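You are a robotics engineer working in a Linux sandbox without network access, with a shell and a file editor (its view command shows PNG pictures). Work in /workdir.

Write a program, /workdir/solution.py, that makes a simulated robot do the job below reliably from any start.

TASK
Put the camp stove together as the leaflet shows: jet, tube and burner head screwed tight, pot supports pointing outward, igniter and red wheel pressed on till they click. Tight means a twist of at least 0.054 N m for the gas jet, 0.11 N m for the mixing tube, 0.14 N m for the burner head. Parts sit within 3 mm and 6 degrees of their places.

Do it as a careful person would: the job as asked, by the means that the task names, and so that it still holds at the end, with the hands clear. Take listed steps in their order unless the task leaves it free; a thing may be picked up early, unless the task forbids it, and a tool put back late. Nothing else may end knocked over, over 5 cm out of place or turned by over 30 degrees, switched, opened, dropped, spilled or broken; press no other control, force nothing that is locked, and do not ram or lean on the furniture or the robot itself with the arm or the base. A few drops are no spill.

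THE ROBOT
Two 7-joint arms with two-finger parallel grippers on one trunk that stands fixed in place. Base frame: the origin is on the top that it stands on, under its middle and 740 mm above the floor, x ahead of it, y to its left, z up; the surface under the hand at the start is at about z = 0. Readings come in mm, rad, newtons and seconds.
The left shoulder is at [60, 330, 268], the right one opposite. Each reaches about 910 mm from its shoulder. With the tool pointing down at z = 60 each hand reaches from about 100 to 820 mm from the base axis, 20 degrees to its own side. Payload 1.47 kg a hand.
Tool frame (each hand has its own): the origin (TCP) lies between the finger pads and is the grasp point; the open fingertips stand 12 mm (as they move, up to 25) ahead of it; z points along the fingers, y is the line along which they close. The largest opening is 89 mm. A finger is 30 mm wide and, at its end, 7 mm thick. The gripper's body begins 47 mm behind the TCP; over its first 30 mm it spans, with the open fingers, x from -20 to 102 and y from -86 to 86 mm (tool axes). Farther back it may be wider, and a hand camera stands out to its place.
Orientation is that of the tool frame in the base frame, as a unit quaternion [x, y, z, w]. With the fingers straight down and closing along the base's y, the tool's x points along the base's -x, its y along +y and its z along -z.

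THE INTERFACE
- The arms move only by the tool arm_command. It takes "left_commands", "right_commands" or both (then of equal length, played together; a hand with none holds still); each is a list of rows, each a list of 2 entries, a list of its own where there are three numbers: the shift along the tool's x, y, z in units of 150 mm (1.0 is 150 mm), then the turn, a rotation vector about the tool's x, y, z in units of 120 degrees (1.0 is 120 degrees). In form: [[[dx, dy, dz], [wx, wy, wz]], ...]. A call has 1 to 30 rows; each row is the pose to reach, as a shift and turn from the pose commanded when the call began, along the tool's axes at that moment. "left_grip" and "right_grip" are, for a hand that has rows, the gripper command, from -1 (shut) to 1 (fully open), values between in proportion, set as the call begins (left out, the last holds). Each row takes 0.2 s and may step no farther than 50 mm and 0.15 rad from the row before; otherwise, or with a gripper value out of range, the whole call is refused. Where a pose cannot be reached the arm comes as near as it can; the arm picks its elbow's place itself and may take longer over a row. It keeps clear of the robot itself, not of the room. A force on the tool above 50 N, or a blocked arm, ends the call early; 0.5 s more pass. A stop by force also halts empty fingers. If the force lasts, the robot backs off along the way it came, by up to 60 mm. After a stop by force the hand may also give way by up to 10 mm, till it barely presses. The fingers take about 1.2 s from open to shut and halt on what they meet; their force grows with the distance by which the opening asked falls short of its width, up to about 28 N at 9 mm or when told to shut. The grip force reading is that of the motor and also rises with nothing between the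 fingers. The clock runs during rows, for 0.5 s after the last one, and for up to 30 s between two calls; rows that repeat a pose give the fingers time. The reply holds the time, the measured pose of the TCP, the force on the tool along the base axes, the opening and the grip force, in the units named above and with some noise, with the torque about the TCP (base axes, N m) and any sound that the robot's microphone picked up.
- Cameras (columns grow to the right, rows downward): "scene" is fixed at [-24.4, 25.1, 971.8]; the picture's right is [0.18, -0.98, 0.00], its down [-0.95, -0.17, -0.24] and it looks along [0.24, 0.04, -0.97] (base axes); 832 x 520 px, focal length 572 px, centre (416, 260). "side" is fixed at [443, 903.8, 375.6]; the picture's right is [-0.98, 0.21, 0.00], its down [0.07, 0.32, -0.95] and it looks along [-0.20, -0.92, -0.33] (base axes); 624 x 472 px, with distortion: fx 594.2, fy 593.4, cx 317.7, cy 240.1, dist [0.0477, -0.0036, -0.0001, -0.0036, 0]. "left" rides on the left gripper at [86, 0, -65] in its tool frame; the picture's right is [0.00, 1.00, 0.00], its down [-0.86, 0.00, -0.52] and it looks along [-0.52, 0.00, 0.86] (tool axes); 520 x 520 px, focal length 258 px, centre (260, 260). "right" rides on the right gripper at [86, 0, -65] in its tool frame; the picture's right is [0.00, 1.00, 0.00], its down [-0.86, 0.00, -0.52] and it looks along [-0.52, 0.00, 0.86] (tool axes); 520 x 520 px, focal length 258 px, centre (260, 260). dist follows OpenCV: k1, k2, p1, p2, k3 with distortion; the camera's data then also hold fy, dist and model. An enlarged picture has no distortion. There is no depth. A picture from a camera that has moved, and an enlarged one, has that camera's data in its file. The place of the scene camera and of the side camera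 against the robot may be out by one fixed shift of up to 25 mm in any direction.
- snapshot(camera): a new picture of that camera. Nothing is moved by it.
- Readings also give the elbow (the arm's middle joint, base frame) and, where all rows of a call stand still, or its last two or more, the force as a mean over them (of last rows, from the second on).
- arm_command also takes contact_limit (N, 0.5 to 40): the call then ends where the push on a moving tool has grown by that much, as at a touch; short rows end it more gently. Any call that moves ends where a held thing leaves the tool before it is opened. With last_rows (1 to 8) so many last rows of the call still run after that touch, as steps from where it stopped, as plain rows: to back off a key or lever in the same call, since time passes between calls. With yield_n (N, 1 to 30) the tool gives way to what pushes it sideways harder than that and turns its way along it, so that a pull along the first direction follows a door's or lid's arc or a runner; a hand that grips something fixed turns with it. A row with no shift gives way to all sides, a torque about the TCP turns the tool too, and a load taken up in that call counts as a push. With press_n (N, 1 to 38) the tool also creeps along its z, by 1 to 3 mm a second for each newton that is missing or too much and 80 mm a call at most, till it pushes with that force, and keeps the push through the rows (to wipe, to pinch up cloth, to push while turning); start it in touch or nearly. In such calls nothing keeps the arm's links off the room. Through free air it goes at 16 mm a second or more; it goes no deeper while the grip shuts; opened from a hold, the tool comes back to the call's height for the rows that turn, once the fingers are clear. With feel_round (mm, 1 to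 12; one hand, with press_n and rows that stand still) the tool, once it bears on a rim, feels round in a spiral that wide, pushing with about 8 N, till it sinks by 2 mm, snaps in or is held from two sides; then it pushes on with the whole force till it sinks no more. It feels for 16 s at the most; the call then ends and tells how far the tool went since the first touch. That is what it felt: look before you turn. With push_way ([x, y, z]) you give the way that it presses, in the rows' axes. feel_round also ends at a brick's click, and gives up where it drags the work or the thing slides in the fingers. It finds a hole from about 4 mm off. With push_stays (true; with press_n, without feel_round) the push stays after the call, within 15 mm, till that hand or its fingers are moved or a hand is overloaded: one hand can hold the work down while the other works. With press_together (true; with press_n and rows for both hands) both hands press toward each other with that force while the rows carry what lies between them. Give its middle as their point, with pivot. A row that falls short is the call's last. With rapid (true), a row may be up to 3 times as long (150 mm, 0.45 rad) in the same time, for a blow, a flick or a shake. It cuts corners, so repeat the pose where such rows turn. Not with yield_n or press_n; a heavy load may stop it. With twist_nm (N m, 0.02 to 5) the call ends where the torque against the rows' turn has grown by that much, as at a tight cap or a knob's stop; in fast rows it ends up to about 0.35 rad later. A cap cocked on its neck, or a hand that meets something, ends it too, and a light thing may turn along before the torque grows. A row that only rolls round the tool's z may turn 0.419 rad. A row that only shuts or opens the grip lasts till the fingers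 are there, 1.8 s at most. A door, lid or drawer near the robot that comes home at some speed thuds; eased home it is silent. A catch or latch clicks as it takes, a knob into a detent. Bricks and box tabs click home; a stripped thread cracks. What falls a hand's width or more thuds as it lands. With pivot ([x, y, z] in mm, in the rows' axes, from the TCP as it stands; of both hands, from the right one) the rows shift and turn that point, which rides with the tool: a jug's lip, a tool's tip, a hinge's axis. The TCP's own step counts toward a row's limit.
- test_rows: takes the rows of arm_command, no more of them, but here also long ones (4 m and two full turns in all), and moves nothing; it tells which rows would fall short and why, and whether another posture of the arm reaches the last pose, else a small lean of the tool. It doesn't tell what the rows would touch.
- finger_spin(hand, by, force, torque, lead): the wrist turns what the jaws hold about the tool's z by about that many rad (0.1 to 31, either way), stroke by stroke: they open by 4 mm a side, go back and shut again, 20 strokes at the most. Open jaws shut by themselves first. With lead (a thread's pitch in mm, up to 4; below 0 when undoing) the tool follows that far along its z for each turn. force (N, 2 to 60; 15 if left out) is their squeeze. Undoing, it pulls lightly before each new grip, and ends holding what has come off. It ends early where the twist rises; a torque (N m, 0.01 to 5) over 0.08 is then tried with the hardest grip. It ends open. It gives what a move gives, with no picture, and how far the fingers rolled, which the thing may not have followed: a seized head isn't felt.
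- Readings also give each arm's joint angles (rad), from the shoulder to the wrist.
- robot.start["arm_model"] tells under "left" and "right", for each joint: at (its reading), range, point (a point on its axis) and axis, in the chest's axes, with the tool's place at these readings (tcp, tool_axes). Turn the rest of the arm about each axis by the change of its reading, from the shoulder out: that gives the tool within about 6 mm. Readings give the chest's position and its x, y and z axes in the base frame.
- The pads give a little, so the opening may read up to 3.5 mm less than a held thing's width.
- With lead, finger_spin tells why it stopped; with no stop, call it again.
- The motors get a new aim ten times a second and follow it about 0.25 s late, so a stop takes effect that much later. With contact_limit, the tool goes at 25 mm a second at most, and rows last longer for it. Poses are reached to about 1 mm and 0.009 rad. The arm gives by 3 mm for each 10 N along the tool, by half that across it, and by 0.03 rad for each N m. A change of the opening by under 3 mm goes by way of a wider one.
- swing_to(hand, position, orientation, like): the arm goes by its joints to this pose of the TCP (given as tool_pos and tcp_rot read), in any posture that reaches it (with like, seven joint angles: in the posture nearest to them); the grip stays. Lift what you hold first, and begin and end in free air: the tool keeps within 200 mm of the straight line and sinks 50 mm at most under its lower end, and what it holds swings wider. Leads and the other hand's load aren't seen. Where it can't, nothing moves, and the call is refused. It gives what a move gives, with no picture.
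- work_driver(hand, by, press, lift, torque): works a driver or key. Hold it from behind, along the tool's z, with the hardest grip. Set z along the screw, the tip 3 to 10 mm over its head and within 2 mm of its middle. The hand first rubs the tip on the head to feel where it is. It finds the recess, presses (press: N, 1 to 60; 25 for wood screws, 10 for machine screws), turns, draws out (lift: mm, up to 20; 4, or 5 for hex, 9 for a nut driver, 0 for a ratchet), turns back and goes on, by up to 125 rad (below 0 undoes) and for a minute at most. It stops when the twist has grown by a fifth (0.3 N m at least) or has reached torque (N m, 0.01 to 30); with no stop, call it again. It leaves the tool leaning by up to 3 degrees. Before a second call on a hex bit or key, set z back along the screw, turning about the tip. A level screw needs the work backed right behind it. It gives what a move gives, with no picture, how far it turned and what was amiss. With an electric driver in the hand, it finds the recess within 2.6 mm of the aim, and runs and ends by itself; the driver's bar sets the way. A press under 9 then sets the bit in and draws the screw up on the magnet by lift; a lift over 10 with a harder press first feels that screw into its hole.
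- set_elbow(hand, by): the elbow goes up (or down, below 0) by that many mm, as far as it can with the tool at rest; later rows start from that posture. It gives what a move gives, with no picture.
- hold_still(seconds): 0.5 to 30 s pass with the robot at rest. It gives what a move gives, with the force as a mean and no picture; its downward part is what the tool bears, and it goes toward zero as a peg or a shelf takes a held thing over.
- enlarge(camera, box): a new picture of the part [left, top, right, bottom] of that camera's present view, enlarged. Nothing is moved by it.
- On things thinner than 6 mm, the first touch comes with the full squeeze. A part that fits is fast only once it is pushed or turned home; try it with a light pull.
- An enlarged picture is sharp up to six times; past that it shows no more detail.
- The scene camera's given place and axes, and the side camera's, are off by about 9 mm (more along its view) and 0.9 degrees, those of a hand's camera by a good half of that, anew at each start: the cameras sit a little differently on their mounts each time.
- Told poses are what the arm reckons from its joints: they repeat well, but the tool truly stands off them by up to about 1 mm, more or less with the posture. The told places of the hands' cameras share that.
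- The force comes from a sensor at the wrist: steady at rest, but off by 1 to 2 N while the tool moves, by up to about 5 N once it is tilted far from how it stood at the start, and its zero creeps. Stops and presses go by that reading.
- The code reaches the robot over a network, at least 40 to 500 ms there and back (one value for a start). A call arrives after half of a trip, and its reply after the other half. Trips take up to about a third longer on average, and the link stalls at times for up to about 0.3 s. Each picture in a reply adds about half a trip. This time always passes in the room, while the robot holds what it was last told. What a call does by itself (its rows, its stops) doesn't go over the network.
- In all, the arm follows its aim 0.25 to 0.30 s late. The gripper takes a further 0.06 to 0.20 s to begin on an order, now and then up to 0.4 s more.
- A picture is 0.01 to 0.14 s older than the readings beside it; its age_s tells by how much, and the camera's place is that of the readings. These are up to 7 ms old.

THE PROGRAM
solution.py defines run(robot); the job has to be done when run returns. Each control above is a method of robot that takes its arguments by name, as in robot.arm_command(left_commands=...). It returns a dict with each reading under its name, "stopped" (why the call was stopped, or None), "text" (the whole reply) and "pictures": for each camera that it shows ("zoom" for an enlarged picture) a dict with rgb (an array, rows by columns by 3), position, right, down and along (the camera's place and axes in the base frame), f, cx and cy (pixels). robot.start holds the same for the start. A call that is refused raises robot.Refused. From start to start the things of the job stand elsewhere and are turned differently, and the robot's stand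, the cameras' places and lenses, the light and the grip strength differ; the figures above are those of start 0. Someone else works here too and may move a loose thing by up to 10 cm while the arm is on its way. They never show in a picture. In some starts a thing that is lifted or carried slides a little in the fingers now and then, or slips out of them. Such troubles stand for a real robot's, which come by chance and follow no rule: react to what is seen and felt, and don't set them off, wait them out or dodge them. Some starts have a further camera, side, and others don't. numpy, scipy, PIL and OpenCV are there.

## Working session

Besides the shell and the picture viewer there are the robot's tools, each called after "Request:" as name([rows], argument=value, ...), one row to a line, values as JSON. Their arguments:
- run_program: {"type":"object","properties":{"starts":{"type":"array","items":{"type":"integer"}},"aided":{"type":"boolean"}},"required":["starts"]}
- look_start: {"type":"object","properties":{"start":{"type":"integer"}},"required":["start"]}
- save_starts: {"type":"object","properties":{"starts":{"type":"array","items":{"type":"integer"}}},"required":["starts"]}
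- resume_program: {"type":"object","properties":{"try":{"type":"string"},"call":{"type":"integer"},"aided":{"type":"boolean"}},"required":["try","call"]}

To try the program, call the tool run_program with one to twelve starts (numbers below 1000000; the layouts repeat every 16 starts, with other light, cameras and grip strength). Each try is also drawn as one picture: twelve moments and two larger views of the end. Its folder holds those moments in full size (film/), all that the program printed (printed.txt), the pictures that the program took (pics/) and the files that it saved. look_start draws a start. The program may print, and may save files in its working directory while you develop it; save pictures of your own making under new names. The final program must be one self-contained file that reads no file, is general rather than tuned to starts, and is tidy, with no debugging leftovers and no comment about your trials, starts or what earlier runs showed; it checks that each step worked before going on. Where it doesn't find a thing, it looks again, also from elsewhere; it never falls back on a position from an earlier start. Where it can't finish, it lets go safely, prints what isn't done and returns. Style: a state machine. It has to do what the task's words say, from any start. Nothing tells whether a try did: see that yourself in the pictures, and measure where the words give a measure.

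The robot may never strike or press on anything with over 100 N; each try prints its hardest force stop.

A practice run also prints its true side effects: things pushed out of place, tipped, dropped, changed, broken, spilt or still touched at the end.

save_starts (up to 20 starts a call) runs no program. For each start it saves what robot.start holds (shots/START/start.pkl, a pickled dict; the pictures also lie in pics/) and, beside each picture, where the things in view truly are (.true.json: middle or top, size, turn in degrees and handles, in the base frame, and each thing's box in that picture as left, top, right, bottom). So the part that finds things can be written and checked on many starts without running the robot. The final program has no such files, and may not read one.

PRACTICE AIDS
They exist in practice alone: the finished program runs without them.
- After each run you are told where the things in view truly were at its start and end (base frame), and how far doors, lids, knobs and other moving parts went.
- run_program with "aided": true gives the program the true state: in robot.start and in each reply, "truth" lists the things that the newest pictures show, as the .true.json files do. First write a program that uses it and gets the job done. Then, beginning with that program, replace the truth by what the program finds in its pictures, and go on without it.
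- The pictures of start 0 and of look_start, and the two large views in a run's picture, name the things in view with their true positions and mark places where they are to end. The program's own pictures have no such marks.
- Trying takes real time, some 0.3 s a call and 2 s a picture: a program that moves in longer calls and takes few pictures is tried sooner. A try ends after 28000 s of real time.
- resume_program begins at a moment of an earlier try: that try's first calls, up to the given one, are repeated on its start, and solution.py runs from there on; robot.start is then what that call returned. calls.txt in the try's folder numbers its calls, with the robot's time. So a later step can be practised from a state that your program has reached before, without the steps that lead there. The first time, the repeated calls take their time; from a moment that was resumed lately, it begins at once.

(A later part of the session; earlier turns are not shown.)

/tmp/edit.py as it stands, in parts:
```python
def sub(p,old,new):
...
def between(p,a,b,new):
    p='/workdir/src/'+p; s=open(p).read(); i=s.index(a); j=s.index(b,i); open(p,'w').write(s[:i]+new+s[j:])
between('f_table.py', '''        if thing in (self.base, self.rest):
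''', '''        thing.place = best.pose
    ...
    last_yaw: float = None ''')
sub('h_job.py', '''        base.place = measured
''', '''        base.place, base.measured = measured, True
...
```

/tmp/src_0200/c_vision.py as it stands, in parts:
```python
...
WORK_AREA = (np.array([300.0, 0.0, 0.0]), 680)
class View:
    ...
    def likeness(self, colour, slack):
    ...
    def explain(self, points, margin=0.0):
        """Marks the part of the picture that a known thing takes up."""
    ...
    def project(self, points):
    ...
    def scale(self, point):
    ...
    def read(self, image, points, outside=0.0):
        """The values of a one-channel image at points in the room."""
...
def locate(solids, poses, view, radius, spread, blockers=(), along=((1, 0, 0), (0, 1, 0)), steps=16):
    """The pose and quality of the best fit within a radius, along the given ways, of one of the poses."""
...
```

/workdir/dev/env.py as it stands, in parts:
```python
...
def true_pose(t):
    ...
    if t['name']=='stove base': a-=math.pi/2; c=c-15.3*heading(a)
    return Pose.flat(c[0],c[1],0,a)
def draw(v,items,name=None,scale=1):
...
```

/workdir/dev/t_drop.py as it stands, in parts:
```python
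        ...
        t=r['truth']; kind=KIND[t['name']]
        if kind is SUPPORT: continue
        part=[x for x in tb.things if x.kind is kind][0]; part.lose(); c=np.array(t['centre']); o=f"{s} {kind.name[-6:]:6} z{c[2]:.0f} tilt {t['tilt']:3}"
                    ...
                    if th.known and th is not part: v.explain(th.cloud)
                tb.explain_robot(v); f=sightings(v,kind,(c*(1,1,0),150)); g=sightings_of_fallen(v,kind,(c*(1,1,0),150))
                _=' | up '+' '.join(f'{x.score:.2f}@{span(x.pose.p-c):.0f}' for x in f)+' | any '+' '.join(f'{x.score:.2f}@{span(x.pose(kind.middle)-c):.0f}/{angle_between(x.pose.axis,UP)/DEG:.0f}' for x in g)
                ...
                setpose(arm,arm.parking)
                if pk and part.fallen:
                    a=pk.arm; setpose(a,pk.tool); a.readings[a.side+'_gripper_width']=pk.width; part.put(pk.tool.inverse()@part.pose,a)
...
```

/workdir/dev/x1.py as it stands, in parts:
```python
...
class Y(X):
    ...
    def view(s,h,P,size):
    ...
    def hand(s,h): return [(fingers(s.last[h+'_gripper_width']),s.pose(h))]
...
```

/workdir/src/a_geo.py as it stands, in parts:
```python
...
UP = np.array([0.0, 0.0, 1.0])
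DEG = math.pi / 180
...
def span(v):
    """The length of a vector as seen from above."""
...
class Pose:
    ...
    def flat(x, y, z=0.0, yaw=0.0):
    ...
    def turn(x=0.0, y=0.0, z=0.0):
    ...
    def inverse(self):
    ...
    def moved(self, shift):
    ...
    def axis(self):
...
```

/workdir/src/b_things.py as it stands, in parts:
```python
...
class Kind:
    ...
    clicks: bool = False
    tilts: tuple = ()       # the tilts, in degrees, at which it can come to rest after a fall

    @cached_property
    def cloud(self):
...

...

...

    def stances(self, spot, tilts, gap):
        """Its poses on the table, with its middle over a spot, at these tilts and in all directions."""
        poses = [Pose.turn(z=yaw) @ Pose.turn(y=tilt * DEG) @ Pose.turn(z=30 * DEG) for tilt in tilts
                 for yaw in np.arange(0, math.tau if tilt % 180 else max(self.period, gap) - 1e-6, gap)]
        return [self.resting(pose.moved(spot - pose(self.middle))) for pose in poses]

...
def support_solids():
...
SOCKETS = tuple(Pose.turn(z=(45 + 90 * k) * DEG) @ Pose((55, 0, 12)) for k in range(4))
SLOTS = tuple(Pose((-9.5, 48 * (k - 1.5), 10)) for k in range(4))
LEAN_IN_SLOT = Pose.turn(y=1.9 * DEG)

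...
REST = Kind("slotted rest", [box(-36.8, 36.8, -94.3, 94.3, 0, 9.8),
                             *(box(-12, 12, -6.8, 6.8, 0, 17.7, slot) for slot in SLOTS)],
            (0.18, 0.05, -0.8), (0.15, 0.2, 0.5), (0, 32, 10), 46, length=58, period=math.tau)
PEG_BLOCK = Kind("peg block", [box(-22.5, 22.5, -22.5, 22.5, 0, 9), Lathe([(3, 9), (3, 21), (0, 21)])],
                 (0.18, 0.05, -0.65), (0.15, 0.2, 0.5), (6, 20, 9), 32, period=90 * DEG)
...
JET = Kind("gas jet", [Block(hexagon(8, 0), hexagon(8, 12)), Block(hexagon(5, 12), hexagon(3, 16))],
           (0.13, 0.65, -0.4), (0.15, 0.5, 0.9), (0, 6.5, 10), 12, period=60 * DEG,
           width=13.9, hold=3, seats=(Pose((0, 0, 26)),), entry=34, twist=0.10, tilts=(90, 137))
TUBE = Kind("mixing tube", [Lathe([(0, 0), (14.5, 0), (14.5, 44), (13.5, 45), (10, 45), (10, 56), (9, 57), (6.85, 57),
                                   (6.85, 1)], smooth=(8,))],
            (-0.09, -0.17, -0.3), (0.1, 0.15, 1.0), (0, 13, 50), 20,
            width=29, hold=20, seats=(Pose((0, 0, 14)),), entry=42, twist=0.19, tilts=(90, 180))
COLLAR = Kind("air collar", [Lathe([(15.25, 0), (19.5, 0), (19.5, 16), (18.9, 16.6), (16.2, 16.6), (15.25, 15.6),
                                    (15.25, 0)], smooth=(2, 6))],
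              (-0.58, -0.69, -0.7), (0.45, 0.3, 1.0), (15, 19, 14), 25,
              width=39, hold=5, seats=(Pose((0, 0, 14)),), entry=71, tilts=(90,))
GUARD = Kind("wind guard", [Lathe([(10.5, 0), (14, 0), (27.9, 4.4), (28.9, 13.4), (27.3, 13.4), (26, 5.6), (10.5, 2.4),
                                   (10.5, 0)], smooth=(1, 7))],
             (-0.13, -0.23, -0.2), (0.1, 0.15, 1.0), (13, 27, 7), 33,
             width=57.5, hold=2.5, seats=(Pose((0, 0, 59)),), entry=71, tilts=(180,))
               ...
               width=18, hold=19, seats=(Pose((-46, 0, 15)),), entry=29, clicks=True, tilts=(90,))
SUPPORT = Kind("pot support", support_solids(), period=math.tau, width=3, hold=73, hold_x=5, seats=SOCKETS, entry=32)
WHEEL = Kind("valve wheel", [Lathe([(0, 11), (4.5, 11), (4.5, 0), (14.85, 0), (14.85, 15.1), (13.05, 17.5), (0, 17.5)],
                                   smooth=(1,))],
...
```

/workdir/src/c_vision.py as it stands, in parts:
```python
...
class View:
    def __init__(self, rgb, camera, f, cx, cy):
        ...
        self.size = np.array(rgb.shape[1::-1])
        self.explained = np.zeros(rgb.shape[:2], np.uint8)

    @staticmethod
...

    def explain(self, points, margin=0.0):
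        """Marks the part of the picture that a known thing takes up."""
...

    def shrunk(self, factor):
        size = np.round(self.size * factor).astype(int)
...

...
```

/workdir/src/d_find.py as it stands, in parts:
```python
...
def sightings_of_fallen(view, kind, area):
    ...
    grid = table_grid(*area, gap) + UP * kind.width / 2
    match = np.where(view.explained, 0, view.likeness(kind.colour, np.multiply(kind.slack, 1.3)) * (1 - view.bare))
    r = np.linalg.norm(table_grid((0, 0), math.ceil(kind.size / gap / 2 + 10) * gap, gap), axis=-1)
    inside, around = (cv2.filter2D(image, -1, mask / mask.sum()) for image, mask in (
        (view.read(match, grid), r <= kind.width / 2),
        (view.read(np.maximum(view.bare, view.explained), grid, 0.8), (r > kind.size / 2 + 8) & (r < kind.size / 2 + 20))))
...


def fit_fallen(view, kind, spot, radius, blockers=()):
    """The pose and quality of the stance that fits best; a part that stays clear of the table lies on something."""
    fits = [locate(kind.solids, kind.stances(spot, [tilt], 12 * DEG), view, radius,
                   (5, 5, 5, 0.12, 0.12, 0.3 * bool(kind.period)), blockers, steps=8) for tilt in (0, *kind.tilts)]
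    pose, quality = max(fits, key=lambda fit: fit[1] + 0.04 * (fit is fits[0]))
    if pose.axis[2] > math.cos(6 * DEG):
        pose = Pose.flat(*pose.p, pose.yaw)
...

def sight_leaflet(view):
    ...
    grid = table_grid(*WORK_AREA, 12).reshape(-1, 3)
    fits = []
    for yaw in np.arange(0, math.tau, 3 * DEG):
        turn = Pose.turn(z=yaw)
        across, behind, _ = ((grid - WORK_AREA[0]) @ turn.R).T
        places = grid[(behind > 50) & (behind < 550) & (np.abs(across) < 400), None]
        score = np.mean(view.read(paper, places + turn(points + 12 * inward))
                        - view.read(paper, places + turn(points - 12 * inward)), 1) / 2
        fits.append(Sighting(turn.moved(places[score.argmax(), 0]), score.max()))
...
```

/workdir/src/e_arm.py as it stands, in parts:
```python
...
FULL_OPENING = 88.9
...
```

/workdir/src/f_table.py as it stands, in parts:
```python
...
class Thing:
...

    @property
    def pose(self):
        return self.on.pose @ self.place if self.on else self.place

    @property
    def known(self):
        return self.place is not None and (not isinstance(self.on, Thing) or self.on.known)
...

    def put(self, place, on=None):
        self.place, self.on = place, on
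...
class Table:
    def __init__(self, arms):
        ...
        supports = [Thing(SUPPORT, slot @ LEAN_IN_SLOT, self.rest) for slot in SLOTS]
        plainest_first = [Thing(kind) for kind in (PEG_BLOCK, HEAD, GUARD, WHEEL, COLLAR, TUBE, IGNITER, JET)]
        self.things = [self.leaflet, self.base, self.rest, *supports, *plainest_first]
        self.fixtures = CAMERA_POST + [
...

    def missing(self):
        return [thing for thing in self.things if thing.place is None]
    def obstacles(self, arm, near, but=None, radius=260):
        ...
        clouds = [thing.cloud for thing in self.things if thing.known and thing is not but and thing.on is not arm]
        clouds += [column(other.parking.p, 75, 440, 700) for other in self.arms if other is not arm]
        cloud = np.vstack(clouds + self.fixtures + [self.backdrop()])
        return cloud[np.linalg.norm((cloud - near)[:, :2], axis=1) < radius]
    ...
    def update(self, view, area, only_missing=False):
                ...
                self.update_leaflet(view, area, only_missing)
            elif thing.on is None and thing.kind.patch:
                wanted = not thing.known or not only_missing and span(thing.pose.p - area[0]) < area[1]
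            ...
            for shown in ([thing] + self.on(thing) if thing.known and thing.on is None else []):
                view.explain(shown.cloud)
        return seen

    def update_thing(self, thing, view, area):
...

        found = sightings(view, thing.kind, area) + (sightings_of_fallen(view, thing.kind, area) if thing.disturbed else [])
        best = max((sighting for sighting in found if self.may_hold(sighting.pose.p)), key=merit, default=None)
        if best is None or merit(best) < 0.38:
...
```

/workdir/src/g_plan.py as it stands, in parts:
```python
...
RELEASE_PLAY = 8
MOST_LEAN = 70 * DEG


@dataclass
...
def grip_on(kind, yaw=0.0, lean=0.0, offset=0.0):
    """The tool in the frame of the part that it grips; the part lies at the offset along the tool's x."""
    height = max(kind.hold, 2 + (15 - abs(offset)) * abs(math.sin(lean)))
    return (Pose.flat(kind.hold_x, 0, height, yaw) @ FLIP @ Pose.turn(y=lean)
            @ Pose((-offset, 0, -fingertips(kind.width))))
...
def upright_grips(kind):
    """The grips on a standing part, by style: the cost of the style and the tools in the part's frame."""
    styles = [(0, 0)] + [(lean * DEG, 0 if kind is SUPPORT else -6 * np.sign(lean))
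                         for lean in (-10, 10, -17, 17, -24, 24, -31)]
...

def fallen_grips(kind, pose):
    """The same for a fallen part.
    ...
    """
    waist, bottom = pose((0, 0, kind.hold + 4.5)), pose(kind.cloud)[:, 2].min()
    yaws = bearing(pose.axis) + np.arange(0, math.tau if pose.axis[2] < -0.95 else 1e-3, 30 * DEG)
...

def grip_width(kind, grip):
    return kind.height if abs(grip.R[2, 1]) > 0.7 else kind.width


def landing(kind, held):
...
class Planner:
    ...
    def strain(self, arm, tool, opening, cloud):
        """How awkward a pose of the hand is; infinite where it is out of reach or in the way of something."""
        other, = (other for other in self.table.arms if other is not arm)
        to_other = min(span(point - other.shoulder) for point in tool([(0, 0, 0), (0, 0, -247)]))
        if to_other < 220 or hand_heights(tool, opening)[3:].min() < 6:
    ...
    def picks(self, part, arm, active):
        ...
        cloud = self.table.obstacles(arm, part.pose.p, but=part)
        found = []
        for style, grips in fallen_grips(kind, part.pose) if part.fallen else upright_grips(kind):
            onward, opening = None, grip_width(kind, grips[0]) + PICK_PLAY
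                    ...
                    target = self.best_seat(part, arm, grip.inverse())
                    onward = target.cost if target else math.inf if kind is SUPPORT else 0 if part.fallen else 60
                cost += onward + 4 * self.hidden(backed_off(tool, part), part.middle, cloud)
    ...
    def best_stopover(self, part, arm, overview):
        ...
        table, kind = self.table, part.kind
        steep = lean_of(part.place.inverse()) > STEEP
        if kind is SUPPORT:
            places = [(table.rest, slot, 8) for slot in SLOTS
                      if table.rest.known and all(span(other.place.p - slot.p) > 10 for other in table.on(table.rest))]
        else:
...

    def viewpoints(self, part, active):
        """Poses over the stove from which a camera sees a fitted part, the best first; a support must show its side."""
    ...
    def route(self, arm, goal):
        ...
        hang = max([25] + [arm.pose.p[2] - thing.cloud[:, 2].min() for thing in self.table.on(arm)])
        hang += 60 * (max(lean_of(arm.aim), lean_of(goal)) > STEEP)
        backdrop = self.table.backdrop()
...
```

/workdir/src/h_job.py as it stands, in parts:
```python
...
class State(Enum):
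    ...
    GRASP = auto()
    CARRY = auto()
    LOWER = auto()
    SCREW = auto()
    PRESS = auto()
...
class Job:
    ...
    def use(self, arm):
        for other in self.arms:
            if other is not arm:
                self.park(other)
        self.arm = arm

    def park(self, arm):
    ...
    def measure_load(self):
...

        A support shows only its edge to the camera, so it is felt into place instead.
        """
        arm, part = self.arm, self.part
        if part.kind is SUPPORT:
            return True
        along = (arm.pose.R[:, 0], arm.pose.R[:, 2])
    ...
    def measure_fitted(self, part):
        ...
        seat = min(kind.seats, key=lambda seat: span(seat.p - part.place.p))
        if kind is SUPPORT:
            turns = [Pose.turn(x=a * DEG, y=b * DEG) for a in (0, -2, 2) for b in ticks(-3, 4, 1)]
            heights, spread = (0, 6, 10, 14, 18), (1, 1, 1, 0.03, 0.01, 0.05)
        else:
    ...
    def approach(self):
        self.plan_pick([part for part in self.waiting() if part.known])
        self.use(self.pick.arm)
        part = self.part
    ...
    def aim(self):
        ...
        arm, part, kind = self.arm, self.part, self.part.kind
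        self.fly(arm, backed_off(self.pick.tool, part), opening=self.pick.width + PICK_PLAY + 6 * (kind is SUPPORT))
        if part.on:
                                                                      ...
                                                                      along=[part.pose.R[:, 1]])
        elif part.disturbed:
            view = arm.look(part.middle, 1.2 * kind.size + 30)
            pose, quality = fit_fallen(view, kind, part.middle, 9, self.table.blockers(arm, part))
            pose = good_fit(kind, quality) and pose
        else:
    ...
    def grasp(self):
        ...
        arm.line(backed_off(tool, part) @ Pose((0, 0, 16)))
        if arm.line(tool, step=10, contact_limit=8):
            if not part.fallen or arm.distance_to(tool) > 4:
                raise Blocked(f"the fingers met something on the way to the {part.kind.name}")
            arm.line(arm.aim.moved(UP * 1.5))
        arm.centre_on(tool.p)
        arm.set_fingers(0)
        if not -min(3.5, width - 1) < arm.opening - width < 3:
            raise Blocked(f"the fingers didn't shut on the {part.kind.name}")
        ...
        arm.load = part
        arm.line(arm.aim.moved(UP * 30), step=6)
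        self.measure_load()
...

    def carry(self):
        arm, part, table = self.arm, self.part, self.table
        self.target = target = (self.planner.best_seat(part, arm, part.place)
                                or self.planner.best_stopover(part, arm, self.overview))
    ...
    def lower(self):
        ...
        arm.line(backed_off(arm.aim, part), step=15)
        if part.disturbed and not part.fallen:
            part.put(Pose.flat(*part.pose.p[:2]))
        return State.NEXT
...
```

View /tmp/m.png

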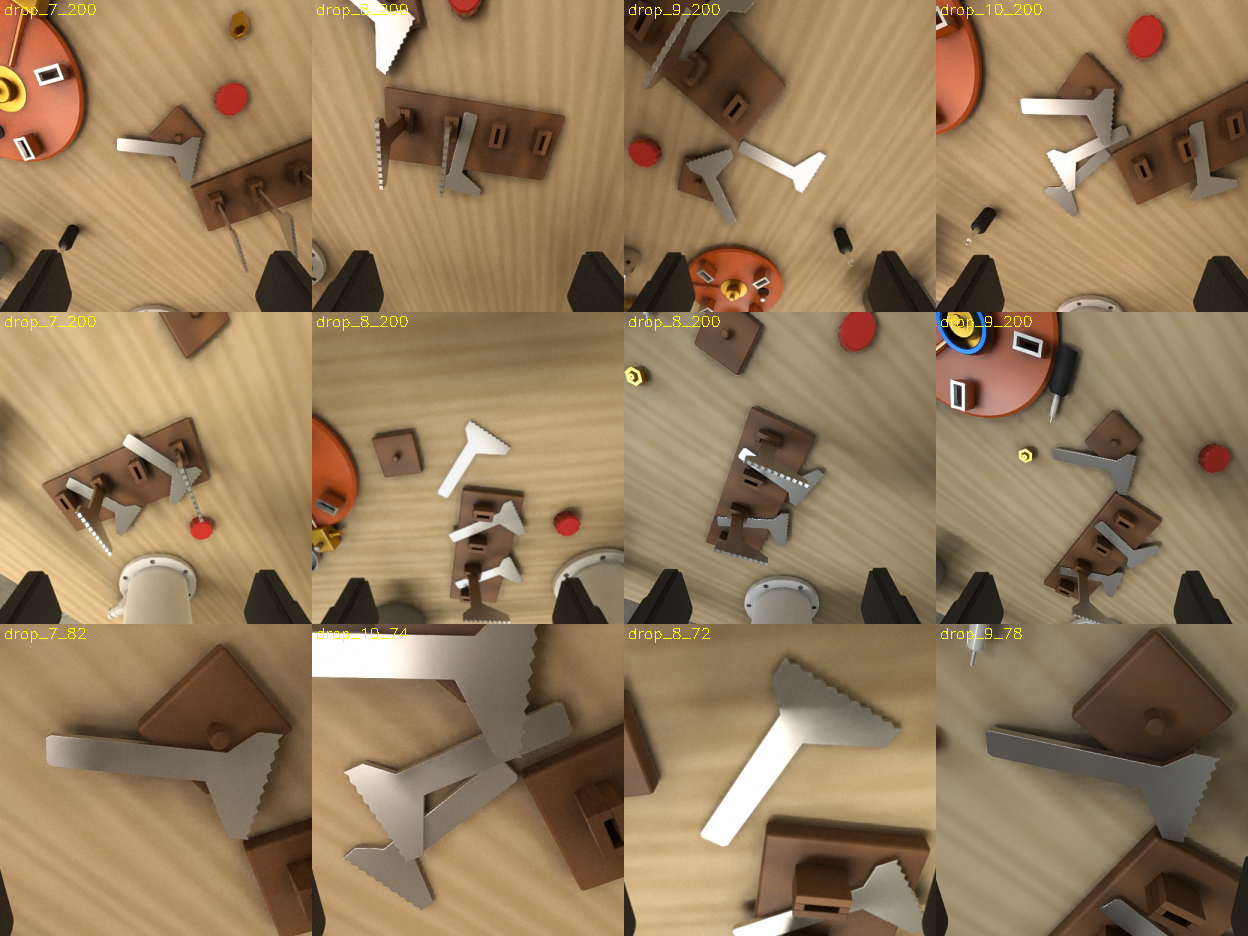

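```bash
cd /workdir; cp -r src /tmp/src_0300; cat /tmp/e.py - > /tmp/edit.py <<'EOF'
import re
p='/workdir/src/b_things.py'; s=open(p).read(); s=re.sub(r'tilts=\((\d+)(,?)', r'tilts=(0, \1\2', s).replace('(0, 90,)','(0, 90)').replace('(0, 180,)','(0, 180)'); open(p,'w').write(s)
sub('b_things.py', '''    tilts: tuple = ()       # the tilts, in degrees, at which it can come to rest after a fall
''', '''    tilts: tuple = ()       # the tilts, in degrees, at which it can come to rest after a fall
    spins: tuple = (30,)    # and its turns about its own axis then
''')
sub('b_things.py', '''Pose.turn(z=30 * DEG) for tilt in tilts
                 for yaw in np.arange(0, math.tau if tilt % 180 else max(self.period, gap) - 1e-6, gap)]''',
'''Pose.turn(z=spin * DEG) for spin in self.spins
                 for yaw in np.arange(0, math.tau if tilt % 180 else max(self.period, gap) - 1e-6, gap)]''')
sub('b_things.py', '''    def stances(self, spot, tilts, gap):
        """Its poses on the table, with its middle over a spot, at these tilts and in all directions."""
''', '''    def stances(self, spot, tilt):
        """Its poses on the table, with its middle over a spot, at this tilt and in all directions."""
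        gap = min(12 * DEG, 8 / self.size)
''')
sub('b_things.py', '''SUPPORT = Kind("pot support", support_solids(), period=math.tau, width=3, hold=73, hold_x=5, seats=SOCKETS, entry=32)
''', '''SUPPORT = Kind("pot support", support_solids(), (-0.12, -0.26, 0.0), (0.1, 0.16, 1.2), period=math.tau,
               width=3, hold=73, hold_x=5, seats=SOCKETS, entry=32, tilts=(90,), spins=(90, -90))
''')
sub('b_things.py', '''LEAN_IN_SLOT = ''', '''STEM_WIDTH = 14
LEAN_IN_SLOT = ''')

sub('c_vision.py', '''        self.explained = np.zeros(rgb.shape[:2], np.uint8)
''', '''        self.explained, self.covered = np.zeros((2, *rgb.shape[:2]), np.uint8)
''')
between('c_vision.py', '''    def explain(self''', '''    def shrunk''', '''    def explain(self, points, margin=0.0, flat=False):
        """Marks the part of the picture that a known thing takes up; on a flat one a dropped part may yet lie."""
        points = points[(points - self.camera.p) @ self.camera.axis > 10]
        if len(points):
            hull = cv2.convexHull(self.project(points).clip(-1e4, 1e4).astype(np.int32))
            for mask in [self.explained] if flat else [self.explained, self.covered]:
                cv2.fillConvexPoly(mask, hull, 1)
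                cv2.polylines(mask, [hull], True, 1, 3 + int(min(2 * margin * self.scale(points.mean(0)), 200)))

''')
sub('d_find.py', '''    match = np.where(view.explained, 0, view.likeness(kind.colour, np.multiply''', '''    match = np.where(view.covered, 0, view.likeness(kind.colour, np.multiply''')
sub('d_find.py', '''(view.read(match, grid), r <= kind.width / 2),''', '''(view.read(match, grid), r <= (kind.size / 3 if kind is SUPPORT else kind.width / 2)),''')
between('d_find.py', '''    fits = [locate(kind.solids, kind.stances''', '''    if pose.axis[2] > math.cos(6''', '''    fits = []
    for tilt, level in product(kind.tilts, (0, 10)):
        pose, quality = locate(kind.solids, [stance.moved(UP * level) for stance in kind.stances(spot, tilt)], view, radius,
                               (5, 5, 5, 0.12, 0.12, 0.3 * bool(kind.period)), blockers, steps=8)
        fits.append((quality + 0.04 * ((tilt == 0) + (level == 0)), pose, quality))
    _, pose, quality = max(fits, key=lambda fit: fit[0])
''')
sub('f_table.py', '''            elif thing.on is None and thing.kind.patch:''', '''            elif thing.on is None:''')
sub('f_table.py', '''                view.explain(shown.cloud)
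''', '''                view.explain(shown.cloud, flat=shown.kind in (REST, PEG_BLOCK))
''')
sub('f_table.py', '''        found = sightings(view, thing.kind, area) + (sightings_of_fallen(view, thing.kind, area) if thing.disturbed else [])
''', '''        found = sightings(view, thing.kind, area) if thing.kind.patch else []
        found += sightings_of_fallen(view, thing.kind, area) if thing.disturbed else []
''')
sub('f_table.py', '''(PEG_BLOCK, HEAD, GUARD, WHEEL, COLLAR, TUBE, IGNITER, JET)]
        self.things = [self.leaflet, self.base, self.rest, *supports, *plainest_first]''', '''(PEG_BLOCK, HEAD, GUARD, WHEEL, COLLAR, TUBE, IGNITER, JET)]
        self.things = [self.leaflet, self.base, self.rest, *plainest_first, *supports]''')

between('g_plan.py', '''    height = max(kind.hold, 2 + (15''', '''    return (Pose.flat(kind.hold_x''', '''    height = max(kind.hold, 2 + 15 * abs(math.sin(lean)) + offset * math.sin(lean))
''')
between('g_plan.py', '''    styles = [(0, 0)] + [(lean * DEG''', '''def fallen_grips''', '''    styles = [(0, 0, 0)] + [(0, lean, 0 if kind is SUPPORT else -6 * np.sign(lean)) for lean in (-10, 10, -17, 17, -24, 24, -31)]
    if kind is IGNITER:
        styles += [(0, lean, offset) for lean, offset in ((0, -5), (0, 5), (-10, -6), (10, 6), (-17, -6), (17, 6))]
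    styles += [(30, lean, offset) for lean in (0, -5, 5, -10, 10) for offset in (-9, 9)]
    return [(cost + abs(lean) / 3 + abs(offset) / 9, [grip_on(kind, yaw, lean * DEG, offset) for yaw in grip_yaws(kind)])
            for cost, lean, offset in styles]


def flat_grips(pose):
    """The same for a support that lies flat: by the edges of its stem, the fingertips reaching to below it."""
    ahead = np.array([0, -math.copysign(1, pose.R[2, 1]), 0])
    axes = np.c_[-UP, np.cross(ahead, -UP), ahead]
    return [(abs(height - 16) / 4, [Pose(UP * height - ahead * (fingertips(STEM_WIDTH) - 5), axes)])
            for height in (16, 8, 24, 0, 32, -5)]


''')
sub('g_plan.py', '''    waist, bottom = pose((0, 0, kind.hold + 4.5))''', '''    if kind is SUPPORT:
        return flat_grips(pose)
    waist, bottom = pose((0, 0, kind.hold + 4.5))''')
sub('g_plan.py', '''def grip_width(kind, grip):
''', '''def grip_width(kind, grip):
    if kind is SUPPORT and abs(grip.R[0, 1]) > 0.7:
        return STEM_WIDTH
''')
sub('g_plan.py', '''        found = []
        for style, grips in fallen_grips''', '''        if part.disturbed:
            cloud = cloud[cloud[:, 2] > part.cloud[:, 2].min() + 2.5]
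        found = []
        for style, grips in fallen_grips''')
sub('g_plan.py', '''target.cost if target else math.inf if kind is SUPPORT else 0 if part.fallen else 60''', '''target.cost if target else 0 if part.fallen else math.inf if kind is SUPPORT else 60''')
sub('g_plan.py', '''            places = [(table.rest, slot, 8) for slot in SLOTS
''', '''            places = [(table.rest, slot @ LEAN_IN_SLOT, 8) for slot in SLOTS
''')
sub('g_plan.py', '''    def viewpoints(self''', '''    def best_meeting(self, part, giver):
        """Where a support that was taken lying flat is held upright, and how the other hand takes it there."""
        taker = self.table.other(giver)
        grips = upright_grips(SUPPORT)[0][1]
        onward = [min(getattr(self.best_seat(part, taker, grip.inverse()), "cost", 60), 60) for grip in grips]
        clouds = [self.table.obstacles(arm, WORK_AREA[0], but=part, radius=600) for arm in (giver, taker)]
        meetings = []
        for x, y, yaw in product((240, 300, 360), (-60, 0, 60), range(0, 360, 30)):
            place = Pose.flat(x, y, MEETING_HEIGHT, yaw * DEG)
            giving = place @ part.place.inverse()
            if giving.axis[1] * giver.outward < -0.8:
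                cost = self.strain(giver, giving, FULL_OPENING, clouds[0]) + abs(giving.axis[0]) + abs(y) / 60
                meetings += [(cost + more + self.strain(taker, place @ grip, FULL_OPENING, clouds[1]), giving, grip)
                             for grip, more in zip(grips, onward)]
        cost, giving, grip = min(meetings, key=lambda meeting: meeting[0])
        if cost == math.inf:
            raise Blocked("the hands can't meet")
        return giving, grip

    def viewpoints(self''')
sub('g_plan.py', '''        other, = (other for other in self.table.arms if other is not arm)
        to_other = min(span(point - other.shoulder) for''', '''        to_other = min(span(point - self.table.other(arm).shoulder) for''')
sub('g_plan.py', '''MOST_LEAN = 70 * DEG
''', '''MOST_LEAN = 70 * DEG
MEETING_HEIGHT = 280
''')
sub('g_plan.py', '''        hang += 60 * (max''', '''        hang += 110 * (max''')
sub('f_table.py', '''    def missing(self):''', '''    def other(self, arm):
        return self.arms[arm is self.arms[0]]

    def missing(self):''')
sub('f_table.py', '''        clouds += [column(other.parking.p, 75, 440, 700) for other in self.arms if other is not arm]
        cloud = np.vstack(clouds + self.fixtures + [self.backdrop()])''', '''        cloud = np.vstack([*clouds, *self.fixtures, self.backdrop(), column(self.other(arm).parking.p, 75, 440, 700)])''')
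sub('f_table.py', '''    def put(self, place, on=None):''', '''    @property
    def held_steeply(self):
        """Whether the hand that holds it has to lean far over to hold it upright."""
        return lean_of(self.place.inverse()) > STEEP

    def put(self, place, on=None):''')
sub('g_plan.py', '''        steep = lean_of(part.place.inverse()) > STEEP
''', '''        steep = part.held_steeply
''')

sub('h_job.py', '''    CARRY = auto()
''', '''    CARRY = auto()
    HAND_OVER = auto()
''')
sub('h_job.py', '''        for other in self.arms:
            if other is not arm:
                self.park(other)
        self.arm = arm
''', '''        self.park(self.table.other(arm))
        self.arm = arm
''')
sub('h_job.py', '''        A support shows only its edge to the camera, so it is felt into place instead.
        """
        arm, part = self.arm, self.part
        if part.kind is SUPPORT:
''', '''        A support that hangs from the fingers shows only its edge to the camera, so it is felt into place instead.
        """
        arm, part = self.arm, self.part
        if part.kind is SUPPORT and not part.held_steeply:
''')
sub('h_job.py', '''        self.plan_pick([part for part in self.waiting() if part.known])
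''', '''        parts = [part for part in self.waiting() if part.known]
        self.plan_pick([part for part in parts if not part.fallen] or parts)
''')
sub('h_job.py', '''PICK_PLAY + 6 * (kind is SUPPORT))''', '''PICK_PLAY + 6 * bool(part.on))''')
between('h_job.py', '''        if arm.line(tool, step=10, contact_limit=8):
            if not part.fallen''', '''        arm.centre_on(tool.p)
        arm.set_fingers(0)''', '''        if arm.line(tool, step=10, contact_limit=5 if part.fallen else 8):
            if not part.fallen or arm.distance_to(tool) > 5.5:
                raise Blocked(f"the fingers met something on the way to the {part.kind.name}")
            arm.line(arm.aim.moved(UP * (0.2 if part.kind is SUPPORT else 1.5)))
''')
between('h_job.py', '''        arm.centre_on(tool.p)
        arm.set_fingers(0)''', '''        arm.line(arm.aim.moved(UP * 30), step=6)''', '''        arm.centre_on(tool.p)
        self.shut_on(arm, width)
''')
sub('h_job.py', '''    def carry(self):
        arm, part, table = self.arm, self.part, self.table
''', '''    def shut_on(self, arm, width):
        part, kind = self.part, self.part.kind
        arm.set_fingers(0)
        if not -min(3.5, width - 1) < arm.opening - width < 3:
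            raise Blocked(f"the fingers didn't shut on the {kind.name}")
        held = arm.pose.inverse() @ part.pose
        gripped = UP * kind.middle if part.fallen else (kind.hold_x, 0, kind.hold)
        part.put(held.moved((0, -held(gripped)[1], 0)), arm)
        arm.load = part

    def hand_over(self):
        """Holds a support that was taken lying flat upright in the air, and takes it from above with the other hand."""
        giver, taker, part = self.arm, self.table.other(self.arm), self.part
        self.goal, grip = self.planner.best_meeting(part, giver)
        self.fly(giver, self.goal)
        self.measure_load()
        tool = part.pose @ grip
        try:
            taker.swing(tool.moved(UP * 70))
            taker.line(tool.moved(UP * 30), opening=SUPPORT.width + PICK_PLAY + 6)
            if taker.line(tool, step=10, contact_limit=5):
                raise Blocked("the hands met something as they came together")
            self.shut_on(taker, SUPPORT.width)
        except Blocked:
            taker.set_fingers(SUPPORT.width + PICK_PLAY + 6)
            self.park(taker)
            raise
        self.arm = taker
        giver.set_fingers(giver.opening + PICK_PLAY)
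        giver.line(giver.aim @ Pose((0, 0, -70)), step=20)
        self.park(giver)
        return State.CARRY

    def carry(self):
        arm, part, table = self.arm, self.part, self.table
        if part.kind is SUPPORT and part.held_steeply:
            return State.HAND_OVER
''')
sub('h_job.py', '''        if part.disturbed and not part.fallen:
            part.put(Pose.flat(*part.pose.p[:2]))''', '''        if not (part.on or part.fallen):
            part.put(Pose.flat(*part.pose.p[:2], 0, part.pose.yaw))''')
sub('../dev/env.py', '''    return Pose.flat(c[0],c[1],0,a)''', '''    if t['name']=='gas jet': a-=math.pi/2
    return Pose.flat(c[0],c[1],0,a)''')
EOF
python /tmp/edit.py; ./build.sh dev; grep -n "tilts=" src/b_things.py | sed 's/.*tilts/tilts/'; export OMP_NUM_THREADS=1 OPENBLAS_NUM_THREADS=1
sed -i 's/^        if kind is SUPPORT: continue$/        pass/; s/f=sightings(v,kind,(c\*(1,1,0),150));/f=sightings(v,kind,(c*(1,1,0),150)) if kind.patch else [];/; s/^                _=. | up/                o+='"'"' | up/' dev/t_drop.py
sed -i 's/^                if pk and part.fallen:/                if pk and part.fallen and kind is not SUPPORT:/' dev/t_drop.py
(timeout 400 python dev/t_drop.py 12 8 3 > /tmp/o1.txt 2>&1 &); timeout 400 python dev/t_plan.py > /tmp/o2.txt 2>&1; cat /tmp/o2.txt | cut -c1-230; sleep 20; cut -c1-230 /tmp/o1.txt
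```

```text
2061 solution.py
tilts=(0, 90, 137))
tilts=(0, 90, 180))
tilts=(0, 90))
tilts=(0, 180))
tilts=(0, 67, 90, 180))
tilts=(0, 90))
tilts=(90,), spins=(90, -90))
tilts=(0, 90, 180))
 0 | jet l/24 40 g6 |tube l 14 |llar l 13 |uard l 10 |head l 15 |iter r/10 28 |port r 11 |port r 9 |port r 18 |port r 17 |heel l 20 15.4s
 1 | jet l/10 26 |tube l 12 |llar l/24 28 |uard l 8 |head l 17 |iter l/10 16 |port r/8 20 |port r 11 |port r 10 |port r 15 |heel r/10 19 11.2s
 2 | jet l/5 68 |tube l 13 |llar l 16 |uard l 9 |head l/24 79 RELAY |iter r 70 RELAY |port r/8 21 |port r 15 |port r 21 |port l/8 19 |heel l 12 12.0s
 3 | jet l/10 26 |tube l 15 |llar l 13 |uard l/10 17 |head l 16 |iter l/10 18 |port r/8 20 |port r/8 15 |port r/8 16 |port r/8 16 |heel r/17 28 8.7s
 4 | jet l/17 33 g3 |tube l/17 23 |llar l 13 |uard l 9 |head l 17 |iter l 17 |port r 15 |port r 10 |port r 15 |port l/8 18 |heel l 15 18.8s
 5 | jet l/10 26 |tube l 14 |llar l 13 |uard l 10 |head l 16 |iter l/10 18 |port r 14 |port r 10 |port r 13 |port l 17 R |heel l 14 12.3s
 6 | jet r/10 28 |tube r 12 |llar r 13 |uard r/10 15 |head r 14 |iter r/10 16 |port r 10 |port r 9 |port r 11 |port r 10 |heel r 14 13.6s
 7 | jet l/10 25 |tube l 14 |llar l 14 |uard l 8 |head l 21 |iter l/17 23 |port r 14 |port r 10 |port r 11 |port l/8 17 |heel l 13 11.4s
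 8 | jet l 18 |tube l/24 28 |llar l 14 |uard l 8 |head l 15 |iter l/10 16 |port r/15 24 |port r/8 16 |port r 10 |port r 8 |heel r 12 13.7s
 9 | jet l 20 |tube l 13 |llar l 13 |uard l/10 14 |head l 16 |iter l 20 |port r 14 |port r 14 |port l/8 22 R |port l/8 16 R |heel l 12 12.9s
10 | jet l 17 |tube l/10 20 |llar l 13 |uard l 9 |head l/10 24 |iter l 20 S |port r 15 |port r 10 |port r 9 |port r 8 |heel r 15 14.9s
11 | jet l/17 32 |tube l/10 19 |llar l 13 |uard l 7 |head l 17 |iter l/10 16 |port r 14 |port r 9 |port r 11 |port r 15 |heel r 17 12.0s
12 | jet l 19 |tube l 13 |llar l/24 30 |uard l/10 14 |head l 14 |iter r 22 |port r 10 |port r 10 |port r 11 |port r 11 |heel r 14 15.2s
13 | jet r 22 |tube r 12 |llar r/17 26 |uard r/17 18 |head r 15 |iter r/10 18 |port r 10 |port r 9 |port r 11 |port r/12 12 S |heel r 18 10.2s
14 | jet l 18 |tube l 13 |llar l 14 |uard l/10 15 |head l 14 |iter l/10 19 |port r/15 32 |port r/29 33 S |port r 17 |port r/12 17 |heel r/24 78 RELAY 13.3s
15 | jet l 20 |tube l 12 |llar l 14 |uard l/10 14 |head l 15 |iter l/10 17 |port r/8 20 |port r 11 |port r 10 |port r 8 |heel r 15 14.2s
12 as jet z8 tilt 137 | up 0.49@4 | any 0.63@3/0 | close q=0.46 err=[-0.12 -1.76 -0.31] tilt=138 pick 46 lean 0 w=14 -> cost 12 at [550.   430.     6.49] tilt 68 lean 70  3.6s
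12 g tube z29 tilt   0 | up 0.46@1 | any 0.63@3/0 | close q=0.88 err=[-0.39 -0.56 -0.5 ] tilt=0 pick 11 lean 0 2.4s
12 collar z20 tilt  90 2.4s
12  guard z13 tilt  18 | up 0.45@0 | any 0.53@0/0 | close q=0.44 err=[ 3.79 -5.21 -5.01] tilt=177 pick 66 lean 0 w=58 -> cost 10 at [550.  400.   31.8] tilt 112 lean 70  2.5s
12 r head z16 tilt 180 | up 0.56@8 | any 0.80@1/180 | close q=0.72 err=[ 0.08  0.36 -0.5 ] tilt=180 pick 44 lean 35 w=40 -> cost 8 at [550.   430.    18.12] tilt 75 lean 70  3.2s
12 gniter z31 tilt   0 | up 0.79@1 | any 0.83@1/0 | close q=0.97 err=[-0.54  0.77  2.5 ] tilt=0 pick 10 lean 0 2.7s
12 upport z12 tilt  90 | up  | any 0.45@1/89 0.20@86/90 | close q=0.89 err=[-0.84 -0.49 -2.71] tilt=89 pick 5 lean 2 1.5s
12 upport z12 tilt  90 | up  | any 0.27@31/90 0.14@129/88 | close q=0.91 err=[ 4.76 -5.3  -7.45] tilt=87 NOPICK 1.2s
12 upport z2 tilt  90 | up  | any 0.63@1/90 | close q=0.75 err=[ 0.96  0.39 -0.29] tilt=90 pick 12 lean 0 1.5s
12 upport z4 tilt  91 | up  | any 0.39@40/93 0.29@161/97 0.25@51/89 | close q=0.82 err=[-0.03 -0.63 -0.39] tilt=90 NOPICK 1.6s
12  wheel z15 tilt  90 | up 0.40@2 | any 0.81@1/86 | close q=0.59 err=[-0.17 -0.52 -0.01] tilt=92 pick 30 lean 0 w=30 -> cost 8 at [ 580.   -200.      6.16] tilt 22 lean 70  3.6s
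8 as jet z8 tilt   0 | up 0.51@1 | any 0.63@1/0 | close q=0.94 err=[-0.47  0.11  0.  ] tilt=0 pick 18 lean 0 2.5s
8 g tube z22 tilt  72 | up 0.24@27 | any 0.55@21/171 | close q=0.42 err=[-3.33 -4.55 -7.14] tilt=92 NOPICK 1.0s
8 collar z23 tilt   0 | up  | any  | close q=0.89 err=[-0.15  0.23 -1.22] tilt=0 pick 15 lean 0 1.9s
8  guard z7 tilt 180 | up 0.41@3 | any 0.62@1/180 | close q=0.71 err=[ 0.25  0.22 -0.25] tilt=180 pick 62 lean 0 w=58 -> cost 10 at [550.   430.    31.72] tilt 110 lean 70  3.6s
8 r head z19 tilt  67 | up 0.60@0 | any 0.55@2/68 | close q=0.48 err=[-0.97  0.15  0.17] tilt=64 pick 10 lean 10 w=40 -> cost 8 at [520. 430.   0.] tilt 0 lean 54  5.8s
8 gniter z9 tilt  90 | up 0.29@23 0.23@7 | any 0.88@4/89 | close q=0.84 err=[-3.32 -1.42  0.31] tilt=89 pick 77 lean 0 w=67 -> cost 5 at [430.   -50.     8.91] tilt 89 lean 0  8.2s
8 upport z12 tilt  90 8.2s
8 upport z12 tilt  90 | up  | any 0.20@67/89 0.19@93/85 | close q=0.85 err=[-0.69  0.44 -1.29] tilt=90 NOPICK 1.3s
8 upport z8 tilt  81 | up  | any 0.45@1/90 | close q=0.91 err=[-0.13 -0.19 -0.83] tilt=82 pick 10 lean 13 1.8s
8  wheel z16 tilt 111 | up 0.28@4 | any 0.49@4/87 | close q=0.24 err=[-3.04 -4.57 -7.25] tilt=0 pick 29 lean 17 2.0s
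3 as jet z19 tilt  90 | up  | any 0.29@123/136 0.19@98/0 | close q=0.53 err=[  7.01   0.53 -11.74] tilt=92 NOPICK 0.7s
3 g tube z15 tilt  90 | up 0.23@13 0.16@18 | any 0.56@5/99 | close q=0.83 err=[ 0.15 -0.33 -0.51] tilt=90 pick 71 lean 0 w=57 -> cost 4 at [310.   250.    14.64] tilt 90 lean 0  5.0s
3 collar z28 tilt  23 | up  | any  | close q=0.54 err=[-5.38 -5.5  -8.5 ] tilt=90 pick 32 lean 10 w=39 -> cost 13 at [490.   520.     3.76] tilt 10 lean 70  3.4s
3  guard z7 tilt   0 | up 0.76@1 | any 0.77@1/0 | close q=0.96 err=[ 0.18 -0.36 -0.3 ] tilt=0 pick 13 lean 0 1.5s
3 gniter z21 tilt  90 | up  | any 0.23@143/90 0.21@61/92 0.17@186/0 | close q=0.97 err=[ 2.76 -2.18 -0.54] tilt=89 NOPICK 0.7s
3 upport z12 tilt  90 0.7s
3 upport z12 tilt  90 | up  | any 0.23@60/89 | close q=0.85 err=[-0.08  0.24 -0.47] tilt=90 NOPICK 1.3s
3 upport z2 tilt  90 | up  | any 0.64@1/91 | close q=0.69 err=[0.12 0.03 0.04] tilt=90 NOPICK 1.7s
3  wheel z15 tilt  90 | up 0.30@2 | any 0.60@0/89 | close q=0.69 err=[-0.1  -0.08 -0.16] tilt=90 NOPICK 0.5s
```

```bash
cd /workdir; ls; wc -l src/*.py dev/*.py; cat build.sh
```

```text
__pycache__
build.sh
dev
pics
runs
shots
solution.py
src
start0
   220 src/a_geo.py
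   122 src/b_things.py
   185 src/c_vision.py
   114 src/d_find.py
   237 src/e_arm.py
   169 src/f_table.py
   309 src/g_plan.py
   617 src/h_job.py
    46 dev/base.py
    14 dev/cal1.py
    14 dev/cal2.py
    26 dev/col1.py
    25 dev/col2.py
    75 dev/dv.py
    22 dev/env.py
    19 dev/fitbase.py
    14 dev/fitbase2.py
    16 dev/fitbase3.py
    26 dev/fitparts.py
    37 dev/fitparts2.py
    21 dev/fitparts3.py
    32 dev/fitparts4.py
   180 dev/geo.py
    13 dev/leaf.py
     8 dev/lib.py
    12 dev/models.py
    20 dev/mont.py
    40 dev/shapes.py
    29 dev/t_drop.py
    24 dev/t_find.py
    10 dev/t_find2.py
    14 dev/t_find3.py
    22 dev/t_plan.py
    15 dev/t_plan2.py
    12 dev/t_scene.py
    19 dev/t_sup.py
    28 dev/t_table.py
    15 dev/truth.py
   114 dev/vis.py
    14 dev/w.py
    88 dev/wrap.py
    59 dev/x0.py
   156 dev/x1.py
    24 dev/x2.py
    33 dev/x3.py
    61 dev/x4.py
  3370 total
#!/bin/bash
# build.sh [dev] [extra files]: concatenates the sources into solution.py
cd /workdir
cat src/*.py > solution.py
if [ "$1" = dev ]; then shift; cat dev/wrap.py "$@" >> solution.py; fi
python3 -m py_compile solution.py && python3 -m pyflakes solution.py 2>/dev/null | head
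wc -l solution.py
```

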